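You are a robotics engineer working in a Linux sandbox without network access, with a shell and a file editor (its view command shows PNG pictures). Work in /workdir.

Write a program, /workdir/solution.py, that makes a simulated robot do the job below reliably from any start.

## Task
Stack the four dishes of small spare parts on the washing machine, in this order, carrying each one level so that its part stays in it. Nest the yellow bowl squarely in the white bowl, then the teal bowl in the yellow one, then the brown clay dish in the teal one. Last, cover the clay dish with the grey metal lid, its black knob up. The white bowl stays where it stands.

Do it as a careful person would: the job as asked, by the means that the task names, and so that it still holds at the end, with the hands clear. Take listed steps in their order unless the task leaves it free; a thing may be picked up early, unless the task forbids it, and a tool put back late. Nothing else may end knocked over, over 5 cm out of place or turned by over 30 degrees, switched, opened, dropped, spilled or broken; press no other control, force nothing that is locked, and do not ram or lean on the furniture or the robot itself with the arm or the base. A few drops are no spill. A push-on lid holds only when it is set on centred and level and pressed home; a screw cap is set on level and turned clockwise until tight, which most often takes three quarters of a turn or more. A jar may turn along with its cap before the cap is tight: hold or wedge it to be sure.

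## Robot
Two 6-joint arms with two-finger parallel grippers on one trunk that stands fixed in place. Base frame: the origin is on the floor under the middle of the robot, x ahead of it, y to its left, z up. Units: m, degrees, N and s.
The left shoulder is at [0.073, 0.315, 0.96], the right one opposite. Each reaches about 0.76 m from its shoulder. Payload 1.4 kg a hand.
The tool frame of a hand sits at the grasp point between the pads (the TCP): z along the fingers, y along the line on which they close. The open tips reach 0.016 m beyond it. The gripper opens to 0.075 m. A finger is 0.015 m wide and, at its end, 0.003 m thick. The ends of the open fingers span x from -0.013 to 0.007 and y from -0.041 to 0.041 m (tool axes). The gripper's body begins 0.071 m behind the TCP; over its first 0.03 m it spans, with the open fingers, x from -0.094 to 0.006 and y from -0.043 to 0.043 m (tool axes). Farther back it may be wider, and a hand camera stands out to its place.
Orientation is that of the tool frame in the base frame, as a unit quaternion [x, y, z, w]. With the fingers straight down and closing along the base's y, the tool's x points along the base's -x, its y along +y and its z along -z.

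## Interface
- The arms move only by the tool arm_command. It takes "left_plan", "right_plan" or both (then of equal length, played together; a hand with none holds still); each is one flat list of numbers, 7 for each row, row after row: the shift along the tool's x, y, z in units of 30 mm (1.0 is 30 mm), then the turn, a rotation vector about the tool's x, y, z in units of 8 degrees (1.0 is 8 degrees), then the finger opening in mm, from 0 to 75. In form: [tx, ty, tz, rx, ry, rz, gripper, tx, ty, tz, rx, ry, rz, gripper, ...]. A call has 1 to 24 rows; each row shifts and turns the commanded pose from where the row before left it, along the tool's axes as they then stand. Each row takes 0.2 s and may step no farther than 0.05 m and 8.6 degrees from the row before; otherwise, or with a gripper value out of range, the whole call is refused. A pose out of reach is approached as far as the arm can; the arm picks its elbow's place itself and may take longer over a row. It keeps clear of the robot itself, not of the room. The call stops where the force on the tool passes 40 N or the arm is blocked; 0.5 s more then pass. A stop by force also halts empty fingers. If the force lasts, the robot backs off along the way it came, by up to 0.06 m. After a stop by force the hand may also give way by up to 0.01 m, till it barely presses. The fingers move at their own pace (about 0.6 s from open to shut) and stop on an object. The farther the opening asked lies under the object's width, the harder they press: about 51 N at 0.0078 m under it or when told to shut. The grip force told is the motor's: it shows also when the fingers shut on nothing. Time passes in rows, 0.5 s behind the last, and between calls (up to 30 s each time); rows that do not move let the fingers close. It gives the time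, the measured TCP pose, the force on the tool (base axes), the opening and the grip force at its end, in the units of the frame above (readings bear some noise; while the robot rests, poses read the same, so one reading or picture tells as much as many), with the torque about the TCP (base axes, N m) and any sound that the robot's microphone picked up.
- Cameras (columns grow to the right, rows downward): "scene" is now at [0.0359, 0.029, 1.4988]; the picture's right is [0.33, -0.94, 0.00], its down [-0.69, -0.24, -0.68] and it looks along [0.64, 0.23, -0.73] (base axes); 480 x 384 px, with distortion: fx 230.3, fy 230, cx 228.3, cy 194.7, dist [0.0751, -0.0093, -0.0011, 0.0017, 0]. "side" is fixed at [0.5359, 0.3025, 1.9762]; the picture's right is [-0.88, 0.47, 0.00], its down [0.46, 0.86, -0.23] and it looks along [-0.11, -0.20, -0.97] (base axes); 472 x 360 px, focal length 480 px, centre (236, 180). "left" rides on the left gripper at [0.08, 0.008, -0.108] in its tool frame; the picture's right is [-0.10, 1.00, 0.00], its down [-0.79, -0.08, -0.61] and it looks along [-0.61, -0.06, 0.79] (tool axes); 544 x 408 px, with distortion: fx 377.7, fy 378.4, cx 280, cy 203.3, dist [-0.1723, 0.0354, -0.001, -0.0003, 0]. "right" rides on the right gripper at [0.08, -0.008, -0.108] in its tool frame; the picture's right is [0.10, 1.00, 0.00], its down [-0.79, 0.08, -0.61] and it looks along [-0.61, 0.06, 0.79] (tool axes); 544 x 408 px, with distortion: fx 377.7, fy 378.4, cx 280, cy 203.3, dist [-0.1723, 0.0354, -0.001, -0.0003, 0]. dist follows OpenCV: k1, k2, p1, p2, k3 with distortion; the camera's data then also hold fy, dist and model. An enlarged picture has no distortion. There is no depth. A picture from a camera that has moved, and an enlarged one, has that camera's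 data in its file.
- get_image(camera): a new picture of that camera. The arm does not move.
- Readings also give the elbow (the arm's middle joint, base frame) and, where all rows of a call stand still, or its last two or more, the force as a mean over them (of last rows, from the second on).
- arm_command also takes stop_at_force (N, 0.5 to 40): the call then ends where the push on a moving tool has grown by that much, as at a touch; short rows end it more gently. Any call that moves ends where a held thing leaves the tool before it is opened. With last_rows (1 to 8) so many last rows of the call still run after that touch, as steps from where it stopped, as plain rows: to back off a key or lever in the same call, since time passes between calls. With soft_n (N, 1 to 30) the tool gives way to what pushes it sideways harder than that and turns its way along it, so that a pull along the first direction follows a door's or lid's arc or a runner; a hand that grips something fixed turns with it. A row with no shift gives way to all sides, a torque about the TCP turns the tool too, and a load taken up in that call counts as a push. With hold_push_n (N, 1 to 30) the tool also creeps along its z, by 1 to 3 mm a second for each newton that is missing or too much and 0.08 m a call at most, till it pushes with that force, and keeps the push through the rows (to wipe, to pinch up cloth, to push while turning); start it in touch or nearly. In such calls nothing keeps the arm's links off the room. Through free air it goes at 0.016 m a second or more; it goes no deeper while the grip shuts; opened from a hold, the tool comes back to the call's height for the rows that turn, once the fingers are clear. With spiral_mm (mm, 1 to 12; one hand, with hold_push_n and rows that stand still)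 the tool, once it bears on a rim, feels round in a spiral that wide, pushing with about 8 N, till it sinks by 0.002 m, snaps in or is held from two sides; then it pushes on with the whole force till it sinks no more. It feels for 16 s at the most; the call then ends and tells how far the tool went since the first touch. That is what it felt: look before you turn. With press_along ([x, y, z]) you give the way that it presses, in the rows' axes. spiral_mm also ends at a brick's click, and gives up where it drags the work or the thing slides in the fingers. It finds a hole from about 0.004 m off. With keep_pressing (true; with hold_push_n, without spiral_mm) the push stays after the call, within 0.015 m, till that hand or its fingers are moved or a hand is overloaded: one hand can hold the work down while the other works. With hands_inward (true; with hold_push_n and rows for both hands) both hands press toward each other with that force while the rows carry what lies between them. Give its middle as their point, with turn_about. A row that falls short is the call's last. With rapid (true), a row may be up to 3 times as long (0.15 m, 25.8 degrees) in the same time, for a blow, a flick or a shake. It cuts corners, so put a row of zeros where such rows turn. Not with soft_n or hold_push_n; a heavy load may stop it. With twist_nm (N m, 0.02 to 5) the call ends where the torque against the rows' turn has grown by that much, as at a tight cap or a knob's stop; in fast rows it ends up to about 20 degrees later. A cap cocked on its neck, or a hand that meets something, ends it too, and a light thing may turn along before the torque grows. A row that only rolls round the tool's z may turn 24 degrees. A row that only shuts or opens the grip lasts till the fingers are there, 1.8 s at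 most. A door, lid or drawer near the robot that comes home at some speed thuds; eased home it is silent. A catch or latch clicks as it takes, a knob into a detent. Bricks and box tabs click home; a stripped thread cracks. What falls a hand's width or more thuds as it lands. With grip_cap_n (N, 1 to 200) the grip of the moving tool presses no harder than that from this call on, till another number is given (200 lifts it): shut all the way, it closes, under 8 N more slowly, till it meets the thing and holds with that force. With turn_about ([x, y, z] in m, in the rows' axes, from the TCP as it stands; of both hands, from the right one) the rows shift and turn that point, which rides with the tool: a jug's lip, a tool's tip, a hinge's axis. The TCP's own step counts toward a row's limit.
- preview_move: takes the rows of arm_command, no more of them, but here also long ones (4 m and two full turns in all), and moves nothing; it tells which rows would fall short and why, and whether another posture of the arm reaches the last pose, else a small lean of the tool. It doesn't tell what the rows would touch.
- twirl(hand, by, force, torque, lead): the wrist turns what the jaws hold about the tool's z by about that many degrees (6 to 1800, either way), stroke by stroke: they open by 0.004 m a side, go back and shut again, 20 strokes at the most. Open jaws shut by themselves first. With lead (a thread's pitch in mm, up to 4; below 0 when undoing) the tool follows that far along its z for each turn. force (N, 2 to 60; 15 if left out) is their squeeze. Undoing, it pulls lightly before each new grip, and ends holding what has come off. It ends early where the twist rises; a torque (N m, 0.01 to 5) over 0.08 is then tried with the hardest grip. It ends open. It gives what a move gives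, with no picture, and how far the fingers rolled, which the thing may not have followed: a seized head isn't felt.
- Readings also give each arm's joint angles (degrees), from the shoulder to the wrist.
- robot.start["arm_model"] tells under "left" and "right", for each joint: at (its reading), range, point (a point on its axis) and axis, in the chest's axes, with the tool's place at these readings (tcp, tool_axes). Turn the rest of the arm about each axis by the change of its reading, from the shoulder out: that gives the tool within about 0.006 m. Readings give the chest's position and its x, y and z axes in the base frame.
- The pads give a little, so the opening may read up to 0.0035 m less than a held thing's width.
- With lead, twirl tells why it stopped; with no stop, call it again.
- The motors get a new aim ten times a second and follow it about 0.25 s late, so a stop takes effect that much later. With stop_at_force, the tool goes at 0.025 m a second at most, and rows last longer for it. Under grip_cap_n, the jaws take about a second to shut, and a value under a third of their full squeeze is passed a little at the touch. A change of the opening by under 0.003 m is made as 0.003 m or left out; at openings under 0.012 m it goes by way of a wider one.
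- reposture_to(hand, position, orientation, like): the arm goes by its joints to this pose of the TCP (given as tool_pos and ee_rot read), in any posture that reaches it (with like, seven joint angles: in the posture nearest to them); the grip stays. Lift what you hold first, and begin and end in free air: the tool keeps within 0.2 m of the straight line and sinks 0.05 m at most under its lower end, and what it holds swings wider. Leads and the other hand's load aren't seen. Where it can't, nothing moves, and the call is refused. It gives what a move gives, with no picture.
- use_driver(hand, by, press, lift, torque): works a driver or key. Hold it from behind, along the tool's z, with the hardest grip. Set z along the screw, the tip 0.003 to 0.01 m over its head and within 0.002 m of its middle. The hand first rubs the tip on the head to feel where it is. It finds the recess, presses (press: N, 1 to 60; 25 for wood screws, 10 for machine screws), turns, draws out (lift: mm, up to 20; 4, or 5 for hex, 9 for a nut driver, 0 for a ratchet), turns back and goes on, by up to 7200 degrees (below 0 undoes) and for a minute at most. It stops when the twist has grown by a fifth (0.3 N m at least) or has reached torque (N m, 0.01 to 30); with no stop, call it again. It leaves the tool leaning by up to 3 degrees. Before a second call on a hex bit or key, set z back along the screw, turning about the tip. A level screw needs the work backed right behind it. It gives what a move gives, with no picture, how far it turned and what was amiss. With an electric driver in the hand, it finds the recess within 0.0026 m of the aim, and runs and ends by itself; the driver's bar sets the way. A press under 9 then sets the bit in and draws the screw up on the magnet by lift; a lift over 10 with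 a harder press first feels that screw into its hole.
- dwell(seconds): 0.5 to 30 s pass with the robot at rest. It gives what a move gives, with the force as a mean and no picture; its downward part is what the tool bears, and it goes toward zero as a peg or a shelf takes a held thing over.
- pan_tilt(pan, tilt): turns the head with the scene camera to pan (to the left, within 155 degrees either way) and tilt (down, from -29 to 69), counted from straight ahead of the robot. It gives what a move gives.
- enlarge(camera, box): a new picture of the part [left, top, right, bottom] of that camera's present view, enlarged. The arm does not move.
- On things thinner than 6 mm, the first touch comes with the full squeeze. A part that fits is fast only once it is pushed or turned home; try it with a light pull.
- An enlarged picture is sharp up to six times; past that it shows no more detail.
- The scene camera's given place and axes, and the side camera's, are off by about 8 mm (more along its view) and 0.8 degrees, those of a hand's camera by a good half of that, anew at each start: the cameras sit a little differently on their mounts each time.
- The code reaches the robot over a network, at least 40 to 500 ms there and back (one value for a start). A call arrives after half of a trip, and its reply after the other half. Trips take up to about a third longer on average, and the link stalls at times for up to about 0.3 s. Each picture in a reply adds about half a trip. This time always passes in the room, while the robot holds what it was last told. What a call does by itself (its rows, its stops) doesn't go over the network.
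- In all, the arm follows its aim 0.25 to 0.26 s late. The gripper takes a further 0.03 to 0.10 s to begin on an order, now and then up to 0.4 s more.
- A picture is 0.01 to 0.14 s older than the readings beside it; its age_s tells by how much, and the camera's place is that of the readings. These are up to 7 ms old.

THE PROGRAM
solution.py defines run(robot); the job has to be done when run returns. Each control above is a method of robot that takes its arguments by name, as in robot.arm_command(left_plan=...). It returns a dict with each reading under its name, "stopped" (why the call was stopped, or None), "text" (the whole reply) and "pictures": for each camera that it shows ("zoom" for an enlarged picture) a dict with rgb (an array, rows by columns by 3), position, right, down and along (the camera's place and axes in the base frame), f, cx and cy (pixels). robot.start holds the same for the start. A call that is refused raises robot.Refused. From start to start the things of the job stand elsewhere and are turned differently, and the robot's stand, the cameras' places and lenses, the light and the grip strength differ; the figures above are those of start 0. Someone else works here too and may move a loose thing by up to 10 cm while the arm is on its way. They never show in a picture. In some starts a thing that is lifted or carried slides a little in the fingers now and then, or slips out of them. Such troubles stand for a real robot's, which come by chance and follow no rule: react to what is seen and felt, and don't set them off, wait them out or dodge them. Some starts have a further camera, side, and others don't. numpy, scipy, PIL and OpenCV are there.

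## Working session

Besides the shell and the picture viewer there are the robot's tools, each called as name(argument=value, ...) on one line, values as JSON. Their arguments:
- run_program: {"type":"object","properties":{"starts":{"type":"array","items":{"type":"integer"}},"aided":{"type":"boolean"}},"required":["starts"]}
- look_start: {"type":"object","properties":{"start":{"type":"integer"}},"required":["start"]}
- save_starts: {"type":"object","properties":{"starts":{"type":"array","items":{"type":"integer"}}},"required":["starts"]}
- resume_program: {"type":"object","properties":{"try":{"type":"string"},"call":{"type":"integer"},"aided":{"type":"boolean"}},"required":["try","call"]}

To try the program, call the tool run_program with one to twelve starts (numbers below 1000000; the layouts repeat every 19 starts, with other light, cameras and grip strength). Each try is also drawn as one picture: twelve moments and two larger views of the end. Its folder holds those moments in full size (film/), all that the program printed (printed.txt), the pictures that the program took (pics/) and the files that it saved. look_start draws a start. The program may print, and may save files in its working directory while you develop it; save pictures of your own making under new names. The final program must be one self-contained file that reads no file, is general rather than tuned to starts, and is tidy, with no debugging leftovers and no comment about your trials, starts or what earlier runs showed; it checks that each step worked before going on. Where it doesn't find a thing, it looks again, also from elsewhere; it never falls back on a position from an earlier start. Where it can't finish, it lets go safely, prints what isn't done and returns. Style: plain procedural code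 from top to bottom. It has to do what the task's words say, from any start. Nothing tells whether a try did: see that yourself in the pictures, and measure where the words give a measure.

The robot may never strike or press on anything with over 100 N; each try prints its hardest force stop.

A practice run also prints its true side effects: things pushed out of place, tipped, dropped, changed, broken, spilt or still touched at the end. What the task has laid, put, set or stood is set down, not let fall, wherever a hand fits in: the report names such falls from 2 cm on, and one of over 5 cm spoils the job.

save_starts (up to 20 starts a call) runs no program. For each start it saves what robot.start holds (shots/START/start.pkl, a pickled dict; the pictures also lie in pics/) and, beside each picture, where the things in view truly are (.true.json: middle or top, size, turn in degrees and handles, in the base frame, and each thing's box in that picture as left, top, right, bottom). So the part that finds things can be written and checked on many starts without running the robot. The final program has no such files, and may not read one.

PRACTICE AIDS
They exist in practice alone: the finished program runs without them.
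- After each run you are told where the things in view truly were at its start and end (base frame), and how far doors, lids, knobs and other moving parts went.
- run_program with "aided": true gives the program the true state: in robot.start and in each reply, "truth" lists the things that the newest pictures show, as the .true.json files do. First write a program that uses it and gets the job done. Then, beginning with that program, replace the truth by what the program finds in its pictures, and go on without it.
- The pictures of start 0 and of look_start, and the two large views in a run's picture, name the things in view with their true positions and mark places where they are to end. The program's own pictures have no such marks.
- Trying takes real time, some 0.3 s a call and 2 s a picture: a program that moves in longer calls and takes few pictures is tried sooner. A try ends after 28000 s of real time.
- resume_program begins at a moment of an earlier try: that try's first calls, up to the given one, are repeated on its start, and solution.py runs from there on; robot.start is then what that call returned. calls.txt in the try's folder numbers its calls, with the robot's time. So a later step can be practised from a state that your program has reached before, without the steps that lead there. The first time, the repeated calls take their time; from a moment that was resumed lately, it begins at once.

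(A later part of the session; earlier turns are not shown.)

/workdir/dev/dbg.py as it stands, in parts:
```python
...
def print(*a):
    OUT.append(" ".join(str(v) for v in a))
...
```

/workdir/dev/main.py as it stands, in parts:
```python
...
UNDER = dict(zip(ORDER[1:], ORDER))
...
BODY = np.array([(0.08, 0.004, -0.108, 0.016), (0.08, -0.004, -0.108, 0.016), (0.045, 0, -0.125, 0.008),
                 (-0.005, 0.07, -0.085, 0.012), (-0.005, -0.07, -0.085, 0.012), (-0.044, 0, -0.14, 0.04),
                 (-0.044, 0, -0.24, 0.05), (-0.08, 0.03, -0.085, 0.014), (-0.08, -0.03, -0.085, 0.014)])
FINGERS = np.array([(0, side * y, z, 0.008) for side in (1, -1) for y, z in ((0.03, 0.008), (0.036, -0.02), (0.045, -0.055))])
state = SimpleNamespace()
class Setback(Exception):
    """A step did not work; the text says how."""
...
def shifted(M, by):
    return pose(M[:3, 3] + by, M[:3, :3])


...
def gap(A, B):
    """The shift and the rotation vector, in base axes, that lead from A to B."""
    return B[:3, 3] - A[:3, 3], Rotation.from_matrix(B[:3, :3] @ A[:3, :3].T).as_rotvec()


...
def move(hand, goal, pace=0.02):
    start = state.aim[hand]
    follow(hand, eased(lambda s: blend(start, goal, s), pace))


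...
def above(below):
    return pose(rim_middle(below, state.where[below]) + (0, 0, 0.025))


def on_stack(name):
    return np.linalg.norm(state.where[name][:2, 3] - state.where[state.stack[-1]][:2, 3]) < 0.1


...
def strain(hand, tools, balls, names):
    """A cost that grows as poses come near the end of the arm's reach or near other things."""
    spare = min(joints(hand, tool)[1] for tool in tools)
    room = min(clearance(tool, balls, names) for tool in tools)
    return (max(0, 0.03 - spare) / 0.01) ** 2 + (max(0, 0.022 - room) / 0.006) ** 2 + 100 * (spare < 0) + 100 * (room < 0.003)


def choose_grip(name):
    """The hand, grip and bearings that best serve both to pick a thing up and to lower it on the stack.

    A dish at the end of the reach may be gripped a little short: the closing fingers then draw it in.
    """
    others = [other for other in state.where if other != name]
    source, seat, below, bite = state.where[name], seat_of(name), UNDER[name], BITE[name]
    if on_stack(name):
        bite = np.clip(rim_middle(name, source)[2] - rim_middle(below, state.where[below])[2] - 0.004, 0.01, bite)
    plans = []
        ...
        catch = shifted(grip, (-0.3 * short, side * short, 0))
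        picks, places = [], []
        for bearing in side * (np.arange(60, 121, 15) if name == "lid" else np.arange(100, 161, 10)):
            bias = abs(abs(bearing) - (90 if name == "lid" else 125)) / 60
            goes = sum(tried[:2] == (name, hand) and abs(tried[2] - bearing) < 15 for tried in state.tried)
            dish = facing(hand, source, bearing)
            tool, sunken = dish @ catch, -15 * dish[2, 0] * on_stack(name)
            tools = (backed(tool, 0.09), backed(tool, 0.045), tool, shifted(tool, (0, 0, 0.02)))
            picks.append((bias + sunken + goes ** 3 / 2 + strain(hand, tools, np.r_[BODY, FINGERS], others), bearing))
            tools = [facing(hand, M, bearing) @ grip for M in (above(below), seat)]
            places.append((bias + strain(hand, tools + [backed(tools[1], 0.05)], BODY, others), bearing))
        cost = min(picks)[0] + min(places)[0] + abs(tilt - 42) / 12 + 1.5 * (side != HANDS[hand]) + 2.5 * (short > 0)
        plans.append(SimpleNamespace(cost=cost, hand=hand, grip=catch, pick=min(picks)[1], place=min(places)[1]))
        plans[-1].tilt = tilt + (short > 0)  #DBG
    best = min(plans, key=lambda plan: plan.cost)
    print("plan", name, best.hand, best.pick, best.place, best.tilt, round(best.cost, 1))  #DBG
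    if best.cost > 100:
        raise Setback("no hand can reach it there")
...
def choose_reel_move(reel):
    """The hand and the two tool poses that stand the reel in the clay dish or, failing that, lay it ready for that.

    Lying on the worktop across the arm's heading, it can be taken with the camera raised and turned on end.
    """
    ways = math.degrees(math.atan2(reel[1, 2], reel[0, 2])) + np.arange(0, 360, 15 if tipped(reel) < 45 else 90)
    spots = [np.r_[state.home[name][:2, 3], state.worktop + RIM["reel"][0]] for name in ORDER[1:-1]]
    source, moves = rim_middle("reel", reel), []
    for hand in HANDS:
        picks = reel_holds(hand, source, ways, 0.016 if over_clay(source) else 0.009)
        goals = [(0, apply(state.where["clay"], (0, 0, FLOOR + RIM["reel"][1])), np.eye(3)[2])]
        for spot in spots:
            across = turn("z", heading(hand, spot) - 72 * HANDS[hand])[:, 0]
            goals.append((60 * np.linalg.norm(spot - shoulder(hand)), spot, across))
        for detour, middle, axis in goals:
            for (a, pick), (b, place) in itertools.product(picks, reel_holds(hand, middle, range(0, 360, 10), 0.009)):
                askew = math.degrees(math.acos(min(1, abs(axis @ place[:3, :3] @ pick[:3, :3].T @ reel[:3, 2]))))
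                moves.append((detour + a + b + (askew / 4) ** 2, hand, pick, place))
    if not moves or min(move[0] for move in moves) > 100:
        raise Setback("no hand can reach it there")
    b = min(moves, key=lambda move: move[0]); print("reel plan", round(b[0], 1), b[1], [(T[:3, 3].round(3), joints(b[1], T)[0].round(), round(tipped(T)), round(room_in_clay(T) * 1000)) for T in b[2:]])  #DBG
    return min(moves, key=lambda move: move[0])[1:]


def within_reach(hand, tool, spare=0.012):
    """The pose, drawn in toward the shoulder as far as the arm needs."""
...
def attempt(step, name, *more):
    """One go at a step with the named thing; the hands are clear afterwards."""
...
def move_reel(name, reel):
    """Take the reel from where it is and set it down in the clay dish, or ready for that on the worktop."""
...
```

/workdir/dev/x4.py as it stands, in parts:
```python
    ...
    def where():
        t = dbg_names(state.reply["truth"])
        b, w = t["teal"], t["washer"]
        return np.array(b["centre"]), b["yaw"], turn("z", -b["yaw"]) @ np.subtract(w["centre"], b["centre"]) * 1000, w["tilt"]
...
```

```bash
cd /workdir && sed -n 800,1154p dev/main.py
```

```text
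    view = backed(facing(hand, seen, plan.pick) @ plan.grip, 0.10)
    state.busy = hand
    swing(hand, drawn_back(hand, view))
    swing(hand, within_reach(hand, shifted(view, (0, 0, 0.06))))
    move(hand, within_reach(hand, view))
    calibrate(hand)
    seen = hand_look(hand, name, seen, 0.015, 4)
    steer(hand, backed(facing(hand, seen, plan.pick) @ plan.grip, 0.045), within=0.003, tries=3)
    if name != "lid":
        set_fingers(hand, 45)
    seen = hand_look(hand, name, seen, 0.005, 2)
    for _ in range(3):
        steer(hand, facing(hand, seen, plan.pick) @ plan.grip, within=0.002)
        seen = hand_look(hand, name, seen, 0.004, 0.1, plan.pick)
        miss = np.linalg.norm(gap(reading(hand), facing(hand, seen, plan.pick) @ plan.grip)[0])
        if miss < 0.003:
            break
    if miss > 0.008:
        raise Setback("the fingers don't get round it")
    dbg_truth("before close", name, hand)  #DBG
    set_fingers(hand, *((60, 50, 0) if name == "lid" else np.arange(36, 0, -3.5)), 0, grip_cap_n=5)
    dbg_truth("touch", name, hand)  #DBG
    set_fingers(hand, 0, 0, grip_cap_n=SQUEEZE[name])
    dbg_truth("closed", name, hand)  #DBG
    if not gripping(hand):
        raise Setback("the fingers shut on nothing")
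    felt = facing(hand, seen, plan.pick)
    state.held = SimpleNamespace(name=name, hand=hand, hold=np.linalg.inv(reading(hand)) @ felt, trail=[],
                                 shift=rim_middle(name, state.where[name]) - rim_middle(name, felt),
                                 rotation=upright_to(state.where[name][:3, 2]) @ upright_to(felt[:3, 2]).T)


def gripping(hand):
    return state.opening[hand] == 0 and state.reply[hand + "_grip_width"] > 0.0008


def watch(shift=0.004, tip=2, note=True):
    """See from the head where the held thing is, and note how that differs from the arm's reading.

    On the way the arm may hide it, and the reading has to do; over the stack it has to show.
    """
    held = state.held
    if not gripping(held.hand):
        raise Setback("it slipped out of the fingers")
    felt = reading(held.hand) @ held.hold
    R = held.rotation @ felt[:3, :3]
    guess = pose(rim_middle(held.name, felt) + held.shift - R[:, 2] * RIM[held.name][1], R)
    held.picture = head_picture(apply(guess, (0, 0, 0.025)))
    seen, match = best_fit(held.picture, held.name, guess, shift, tip)
    if match < 0.25 * CLEAR[held.name]:
        if np.linalg.norm((guess - seat_of(held.name))[:2, 3]) > 0.1:
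            return guess
        raise Setback("the head doesn't see it in the hand")
    if note:
        held.shift = rim_middle(held.name, seen) - rim_middle(held.name, felt)
        held.rotation = upright_to(seen[:3, 2]) @ upright_to(felt[:3, 2]).T
    return seen


def tool_for(goal, bearing):
    """The tool's reading at which the head would see the held thing at this pose."""
    held = state.held
    R = held.rotation.T @ facing(held.hand, goal, bearing)[:3, :3]
    return pose(rim_middle(held.name, goal) - held.shift - R[:, 2] * RIM[held.name][1], R) @ np.linalg.inv(held.hold)


def carry_to(goal, bearing, pace=0.012, within=0.002, tries=2, spare=0.008):
    """Bring the held thing to a pose, or as near to it as leaves this much reach to spare."""
    hand = state.held.hand
    steer(hand, within_reach(hand, tool_for(goal, bearing), spare), pace, within, tries)


def leaned(M, bearing):
    """A pose of the held thing, tipped back by the few degrees that keep the elbow bent at the end of its reach."""
    held = state.held
    axis = turn("z", heading(held.hand, M[:3, 3]))[:, 1]
    for lean in range(MOST_LEAN + 1):
        goal = pose(M[:3, 3], spin(-math.radians(lean) * axis) @ M[:3, :3])
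        if joints(held.hand, tool_for(goal, bearing))[1] > 0.022:
            break
    return goal


def lift(plan):
    """Take the gripped thing just clear of where it stands and see that it has come along."""
    held = state.held
    held.trail.append(reading(held.hand))
    source = state.where[held.name]
    carry_to(backed(source, -0.016 - tipped(source) / 1500), plan.pick, 0.008, 0.003, 3, spare=0.018)
    seen = watch(0.008, 4)
    dbg_truth("lifted", held.name, held.hand)  #DBG
    held.trail.append(reading(held.hand))
    return seen


def bring_beside(lifted, plan):
    """Raise the held thing to the height of the stack's top and hold it beside the stack."""
    held = state.held
    free = [state.home[name] for name in state.stack[1:] if on_stack(held.name)] + [state.home[held.name]]
    nearest = min(free, key=lambda M: np.linalg.norm(M[:3, 3] - shoulder(held.hand)))
    source, home = (pose((*M[:2, 3], above(UNDER[held.name])[2, 3])) for M in (lifted, nearest))
    carry_to(source, plan.pick, tries=1, spare=0.025)
    held.trail.append(reading(held.hand))
    aside = within_reach(held.hand, tool_for(home, plan.place), 0.025)
    if joints(held.hand, aside)[1] > 0.02:
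        steer(held.hand, aside, 0.012, 0.004, 2)
    beside = watch(0.006, 3)
    dbg_truth("beside", held.name, held.hand)  #DBG
    held.trail.append(reading(held.hand))
    return beside


def bring_over(beside, plan):
    """Look at the stack once more, then carry the held thing over its middle."""
    held, below = state.held, UNDER[state.held.name]
    seen = head_look(below, state.where[below], 0.004, 2)
    if seen is not None:
        state.where[below] = seen
    over = leaned(above(below), plan.place)
    beside = pose((*beside[:2, 3], over[2, 3]))
    for share in (0.3, 1):
        carry_to(blend(beside, over, share), plan.place, tries=1)
        dbg_truth("way", held.name, held.hand)  #DBG
    for _ in range(3):
        seen = watch(0.005, 2)
        print("   over", ((seen[:3, 3] - over[:3, 3]) * 1000).round(1), round(tipped(seen), 1))  #DBG
        if np.linalg.norm(gap(seen, over)[0]) < 0.006 and tipped(seen, over) < 2.5:
            break
        carry_to(over, plan.place)
    held.trail.append(reading(held.hand))
    seen, match, _ = fit(held.picture, below, state.where[below], 0.003, 0.5)
    if match < COVERED[below] or np.linalg.norm(gap(seen, state.where[below])[0][:2]) > 0.008:
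        if state.doubted.get(below) is None or np.linalg.norm(gap(state.doubted[below], state.where[below])[0]) > 0.004:
            state.doubted[below] = state.where[below]
            raise Setback(f"the {WORDS[below]} doesn't show under it")


def bear_down(seat, bearing):
    """Lower the held thing in small steps, level and centred, till what lies under it bears all its weight."""
    name, hand, excess = state.held.name, state.held.hand, 0
    seat = shifted(seat, (-STRETCH, 0, 0))
    carry_to(leaned(shifted(seat, (0, 0, 0.026)), bearing), bearing)
    seen = watch()
    for _ in range(25):
        off = rim_middle(name, seen) - rim_middle(name, seat)
        aside, tool, aim = np.linalg.norm(off[:2]), reading(hand), state.aim[hand]
        step = 0.004 if aside < 0.002 or excess else 0.002
        touching, sag = excess > 0.002, aim[2, 3] - tool[2, 3]
        relief = np.clip(sag, 0, step) * touching
        aim = blend(aim, tool, relief / max(sag, 1e-6))  # the arm unbends as the load leaves it
        pivot = rim_middle(name, tool @ state.held.hold)
        if not touching or aside > 0.003:
            aim = pose(pivot - 0.7 * off * (1, 1, 0), spin(0.7 * np.cross(seen[:3, 2], seat[:3, 2]))) @ pose(-pivot) @ aim
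        move(hand, shifted(aim, (0, 0, relief - step)))
        felt = pivot - rim_middle(name, reading(hand) @ state.held.hold)
        before, seen = seen, watch(0.003, 1.5, note=off[2] > 0.015)
        sunk = (felt[2] + before[2, 3] - seen[2, 3]) / 2
        excess = 0 if sunk > 0.7 * step else excess + step - max(sunk, -0.001)
        print("   bear", ((rim_middle(name, seen) - rim_middle(name, seat)) * 1000).round(1), np.degrees(seen[:2, 2]).round(1), "sunk %.1f excess %.1f" % (sunk * 1000, excess * 1000))  #DBG
        dbg_truth("down", name, hand)  #DBG
        if sunk < 0.0015 and sag < 0.008 and excess > (0.007 if off[2] < 0.012 and aside < 0.003 else 0.013):
            break
        if off[2] < -0.022:
            raise Setback("nothing bears it where it should come to rest")
    if seen[2, 3] > seat[2, 3] + 0.016:
        raise Setback("it comes to rest too high")
    move(hand, shifted(reading(hand), (0, 0, 0.001)))


def withdraw(hand, back, up, pace=0.02, spare=0.008):
    """Draw the tool back along the fingers and up, if the joints allow it."""
    goal = within_reach(hand, shifted(backed(state.aim[hand], back), (0, 0, up)), spare)
    if joints(hand, goal)[1] > 0:
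        move(hand, goal, pace)


def let_go(hand):
    """Open the fingers a little, draw the hand away and park it."""
    state.held = None
    if state.opening[hand] == 0:
        width = 1000 * state.reply[hand + "_grip_width"]
        set_fingers(hand, width + 11, width + 11, width + 11)
        withdraw(hand, 0.004, 0.008)
        set_fingers(hand, width + 20)
    if state.aim[hand][2, 3] < 1.1 and state.busy == hand:
        withdraw(hand, 0.04, 0.008, pace=0.01)
        withdraw(hand, 0.06, 0.02, spare=0.012)
        swing(hand, drawn_back(hand, state.aim[hand]))
    park(hand)


def put_on(name):
    plan = choose_grip(name)
    state.tried.append((name, plan.hand, plan.pick))
    pick_up(name, plan)
    bring_over(bring_beside(lift(plan), plan), plan)
    dbg_snap("over " + name, plan)  #DBG
    bear_down(seat_of(name), plan.place)
    dbg_truth("seated", name, plan.hand)  #DBG
    let_go(plan.hand)
    dbg_truth("clear", name, plan.hand)  #DBG


def back_out():
    """After a setback: put back what is still held the way it came, and take the hand away."""
    for _ in range(4):
        hand = state.busy
        if hand is None:
            return
        try:
            while state.held and gripping(hand) and state.held.trail:
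                steer(hand, state.held.trail[-1], 0.012, 0.003, 3)
                if len(state.held.trail) == 1:
                    move(hand, shifted(state.aim[hand], (0, 0, -0.008)))
                state.held.trail.pop()
            let_go(hand)
        except (Setback, state.robot.Refused) as setback:
            print(f"Backing out: {setback}.")
    if state.busy:
        raise Setback(f"the {state.busy} arm can't get clear")


def attempt(step, name, *more):
    """One go at a step with the named thing; the hands are clear afterwards."""
    try:
        step(name, *more)
    except (Setback, state.robot.Refused) as setback:
        print(f"The {WORDS[name]}: {setback}.")
        dbg_truth("SETBACK", name if name != "reel" else "clay", state.busy or "left")  #DBG
        back_out()


def come_down(hand, tool, name=None, known=None):
    """Bring the tool to a pose, corrected on the way by where the hand's camera sees a thing whose pose is known."""
    seen, goal = known, tool
    swing(hand, drawn_back(hand, tool))
    swing(hand, within_reach(hand, hovering(tool, 0.09)))
    for distance, shift, tip in ((0.04, 0.015, 4), (0.02, 0.005, 2), (0, 0.004, 1)):
        if name:
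            seen = hand_look(hand, name, seen, shift, tip)
            goal = shifted(tool, rim_middle(name, seen) - rim_middle(name, known))
        steer(hand, hovering(goal, distance), within=0.002, tries=3 if distance else 1)


def touch_down(hand):
    """Lower the tool in small steps till it no longer follows."""
    sag = state.aim[hand][2, 3] - reading(hand)[2, 3]
    for _ in range(10):
        move(hand, shifted(state.aim[hand], (0, 0, -0.003)))
        dbg_reel("touch", hand)  #DBG
        if state.aim[hand][2, 3] - reading(hand)[2, 3] < sag - 0.005:
            return move(hand, shifted(state.aim[hand], (0, 0, 0.004)))
    raise Setback("nothing bears it where it should come to rest")


def move_reel(name, reel):
    """Take the reel from where it is and set it down in the clay dish, or ready for that on the worktop."""
    hand, pick, place = choose_reel_move(reel)
    dish = "clay", state.where["clay"]
    state.busy = hand
    set_fingers(hand, 44)
    come_down(hand, pick, *(dish if over_clay(pick[:3, 3]) else (name, reel)))
    dbg_reel("at", hand)  #DBG
    set_fingers(hand, 0, 0, 0, grip_cap_n=15)
    dbg_reel("shut", hand)  #DBG
    if not gripping(hand):
        raise Setback("the fingers shut on nothing")
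    state.held = SimpleNamespace(trail=[reading(hand)])
    move(hand, within_reach(hand, hovering(state.aim[hand], 0.08)))
    state.held.trail.append(reading(hand))
    come_down(hand, shifted(place, (0, 0, 0.006)), *(dish if over_clay(place[:3, 3]) else ()))
    dbg_reel("over", hand)  #DBG
    touch_down(hand)
    let_go(hand)


def sits_squarely(name, most_tilt):
    """Whether a thing, as last seen, is seated on the one below it. A level bowl at the seat's height can only be nested."""
    seat = seat_of(name)
    off = rim_middle(name, state.where[name]) - rim_middle(name, seat)
    print("   stands?", name, (off * 1000).round(1), np.degrees(state.where[name][:2, 2]).round(1))  #DBG
    centred = np.linalg.norm(off[:2]) < (0.007 if name == "lid" else 0.11)
    return centred and -0.01 < off[2] < 0.012 and tipped(state.where[name], seat) < most_tilt


def follow_stack(name):
    """Note that the stack stands under this thing."""
    for lower in state.stack:
        if lower != name:
            M = state.where[lower]
            state.where[lower] = pose((*rim_middle(name, state.where[name])[:2], M[2, 3]), M[:3, :3])


def stand_reel(most_tilt):
    """Whether the reel stands in the clay dish. Where it has been upset, it is stood there again."""
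    while True:
        reel = find_reel()
        print("reel", None if reel is None else (rim_middle("reel", reel).round(3), reel[:3, 2].round(2)))  #DBG
        stands = reel is not None and over_clay(rim_middle("reel", reel)) and tipped(reel) < 45
        if stands or reel is None or state.goes["reel"] == MOST_GOES or not sits_squarely("clay", most_tilt):
            return stands
        state.goes["reel"] += 1
        attempt(move_reel, "reel", reel)
        state.where["clay"] = find("clay")


def stack_up():
    while len(state.stack) < len(ORDER):
        below, name = ORDER[len(state.stack) - 1:len(state.stack) + 1]
        if state.goes[name] == MOST_GOES:
            raise Setback(f"the {WORDS[name]} won't go on the stack")
        state.goes[name] += 1
        dbg_snap("begin " + name, None)  #DBG
        attempt(put_on, name)
        state.where[name] = find(name, seat_of(name))
        most_tilt = min(2 + 3 * state.goes[name], 11)
        if name != "lid" and sits_squarely(name, most_tilt):
            state.part_kept[name] = stand_reel(most_tilt) if name == "clay" else part_shows(name)
        if sits_squarely(name, most_tilt):
            follow_stack(name)
            state.stack.append(name)
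        elif not on_stack(name):
            state.home[name] = state.where[name]
            state.where[below] = find(below)
            if below != "white" and not sits_squarely(below, 11):
                state.stack.pop()
            else:
                follow_stack(below)
        for other in ORDER[ORDER.index(name) + 1:]:
            state.where[other] = state.home[other] = find(other)


def run(robot):
    state.robot, state.reply, state.head = robot, robot.start, robot.start["pictures"]["scene"]
    state.aim, state.sent, state.lead = {}, {}, {}
    for hand in HANDS:
        start_from_reading(hand)
    state.opening = {hand: 75 for hand in HANDS}
    state.gains, state.mount, state.where, state.doubted, state.part_kept, state.tried = {}, {}, {}, {}, {}, []
    state.stack, state.goes, state.worktop, state.busy, state.held = ["white"], dict.fromkeys(WORDS, 0), WORKTOP, None, None
    try:
        for hand in HANDS:
            move(hand, shifted(state.aim[hand], (0, 0, 0.09)))
            park(hand)
            calibrate(hand)
        for name in ORDER[1:] + ORDER[:1]:
            state.where[name] = find(name)
        state.worktop = np.median([M[2, 3] for M in state.where.values()])
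        state.home = dict(state.where)
        stack_up()
    except (Setback, robot.Refused) as trouble:
        print(f"Giving up: {trouble}.")
    undone = [f"the {WORDS[name]} is not on the stack" for name in ORDER[len(state.stack):]]
    undone += [f"the part of the {WORDS[name]} doesn't show in its place" for name, kept in state.part_kept.items() if not kept]
    print(f"Not done: {'; '.join(undone)}." if undone else "Done: the dishes are stacked and covered.")
```

```bash
cd /workdir && cp dev/main.py dev/main_v31.py && python3 - <<'EOF'
p='dev/main.py'
s=open(p).read()

old='''def choose_grip(name):
    """The hand, grip'''
new='''def crowding(hand, name, tool):
    """A cost that grows where the arm has to draw a thing in toward the stack in order to raise it."""
    source, top = state.where[name], above(UNDER[name])
    raised = shifted(tool, (0, 0, top[2, 3] - source[2, 3]))
    drawn = shifted(source, gap(raised, within_reach(hand, raised, 0.025))[0])
    return 0 if on_stack(name) else max(0, 0.16 - np.linalg.norm(gap(drawn, top)[0][:2])) / 0.005


def choose_grip(name):
    """The hand, grip'''
assert old in s; s=s.replace(old,new)

old='''            picks.append((bias + sunken + goes ** 3 / 2 + strain(hand, tools, np.r_[BODY, FINGERS], others), bearing))
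'''
new='''            tight = strain(hand, tools, np.r_[BODY, FINGERS], others) + crowding(hand, name, tool)
            picks.append((bias + sunken + goes ** 3 / 2 + tight, bearing))
'''
assert old in s; s=s.replace(old,new)

old='''    """The hand and the two tool poses that stand the reel in the clay dish or, failing that, lay it ready for that.

    Lying on the worktop across the arm's heading, it can be taken with the camera raised and turned on end.
    """'''
new='''    """The hand and the two tool poses that stand the reel in the clay dish or lay it ready for that; None if there are none.

    Lying on the worktop across the arm's heading, it can be taken with the camera raised and turned on end.
    """'''
assert old in s; s=s.replace(old,new)

old='''    if not moves or min(move[0] for move in moves) > 100:
        raise Setback("no hand can reach it there")
    b = min('''
new='''    if not moves or min(move[0] for move in moves) > 100:
        return None
    b = min('''
assert old in s; s=s.replace(old,new)

old='''def move_reel(name, reel):
    """Take the reel from where it is and set it down in the clay dish, or ready for that on the worktop."""
    hand, pick, place = choose_reel_move(reel)
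'''
new='''def move_reel(name, reel, hand, pick, place):
    """Take the reel from where it is and set it down in the clay dish, or ready for that on the worktop."""
'''
assert old in s; s=s.replace(old,new)

old='''        state.goes["reel"] += 1
        attempt(move_reel, "reel", reel)
'''
new='''        plan = choose_reel_move(reel)
        if plan is None:
            print("The reel has been upset, and no hand can reach it there.")
            return False
        state.goes["reel"] += 1
        attempt(move_reel, "reel", reel, *plan)
'''
assert old in s; s=s.replace(old,new)
open(p,'w').write(s)
EOF
cat /tmp/plans.py; cat dev/final.sh
```

```text
import sys, importlib.util, numpy as np, glob, json, re
def load(p):
    src=''.join(l for l in open(p) if not l.rstrip().endswith('#DBG'))
    ns={}; exec(src,ns); return ns
A=load('dev/main_v29.py'); B=load('dev/main.py')
Ws=set()
for f in glob.glob('shots/*/pics/*scene*.true.json')+glob.glob('shots/*/*.true.json'):
    T=json.load(open(f)); T=T if isinstance(T,list) else T.get('things',T)
    for t in T:
        if t['name']=='breakfast bowl': Ws.add(tuple(t['top'][:2]))
print(len(Ws))
for W in sorted(Ws):
    W=np.array(W); o=[]
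    for k,name in enumerate(('yellow','teal','clay','lid')):
        r=[]
        for ns in (A,B):
            st=ns['state']; pose=ns['pose']; st.worktop=.85; st.tried=[]; st.stack=ns['ORDER'][:k+1]
            st.where={n:pose((*(W+d),.85)) for n,d in (('white',(0,0)),('yellow',(-.06,.2)),('teal',(.12,-.19)),('clay',(.12,.18)),('lid',(-.06,-.21)))}
            for n,z in list(zip(('yellow','teal','clay'),(.87,.9,.94)))[:k]: st.where[n]=pose((*W,z))
            p=ns['choose_grip'](name,ns['UNDER'][name]) if ns is A else ns['choose_grip'](name)
            r.append('%s%d/%d %.1f'%(p.hand[0],p.pick,p.place,p.cost))
        o.append(r[0] if r[0]==r[1] else r[0]+' => '+r[1])
    print(W,' | '.join(o))
cd /workdir; grep -v '#DBG$' dev/main.py > solution.py; python3 -m py_compile solution.py; grep -n "dbg\|DBG\|truth" solution.py; wc -l solution.py
```

```bash
cd /workdir && time python3 /tmp/plans.py
```

```text
19
[0.481 0.05 ] l120/120 0.3 | r-130/-130 0.3 | l120/120 0.5 | l90/90 0.3
[0.51  0.054] l120/120 0.3 | r-130/-130 0.3 | l120/120 0.5 | l90/90 0.3
[0.51  0.065] l120/120 0.3 | r-130/-130 0.3 | l120/120 0.5 | l90/90 0.3
[0.51  0.081] l120/120 0.3 | r-120/-130 0.4 | l120/120 0.5 | l90/90 0.3
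[0.51  0.114] l120/120 0.3 | r-110/-130 1.0 | l120/120 0.5 | l90/90 0.3
[0.531 0.05 ] l120/120 0.3 | r-130/-130 0.6 | l120/120 0.5 | l90/90 0.3
[0.559 0.05 ] l120/120 0.3 | r-140/-120 0.9 | l120/120 0.5 | l90/90 0.7
[ 0.56  -0.032] l120/120 0.4 | r-130/-130 0.3 | l120/120 1.0 | r-90/-90 0.7
[0.56  0.013] l120/120 0.3 | r-130/-130 0.5 | l120/120 0.6 | r-90/-90 2.7
[0.56  0.052] l120/120 0.3 | r-140/-130 1.0 | l120/120 0.5 | l90/90 0.7
[0.56  0.057] l120/120 0.3 | r-140/-130 1.0 | l120/120 0.5 | l90/90 0.7
[0.56  0.058] l120/120 0.3 | r-110/-130 1.0 | l120/120 0.5 | l90/90 0.7
[0.566 0.1  ] l120/120 0.3 | r-100/-120 1.6 | l120/120 0.5 | l90/90 0.5
[0.587 0.1  ] l120/120 0.3 | r140/120 4.0 | l120/120 0.6 | l90/90 0.7
[0.604 0.05 ] l120/120 0.4 | r130/120 3.2 | l120/120 1.0 | l90/90 3.4
[0.61 0.06] l120/120 0.4 | r130/120 5.3 | l120/120 1.2 | l90/90 3.4
[0.61  0.116] l120/120 0.3 | r140/120 11.3 | l120/120 1.0 | l90/90 2.1
[0.61  0.129] l120/120 0.3 | r-100/-120 13.1 | l120/120 1.0 | l90/90 1.5
[0.616 0.1  ] l120/120 0.3 | r130/120 10.6 | l120/120 1.6 | l90/90 2.7
real	0m48.203s
user	0m48.274s
sys	0m0.040s
```

```bash
cd /workdir && cp dev/main.py dev/main_v32.py && sh dev/final.sh && cp solution.py dev/solution_v32_final.py && awk 'length>135' solution.py | wc -l && (python3 -m pyflakes solution.py 2>/dev/null || echo "no pyflakes")
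```

```text
1135 solution.py
0
no pyflakes
```

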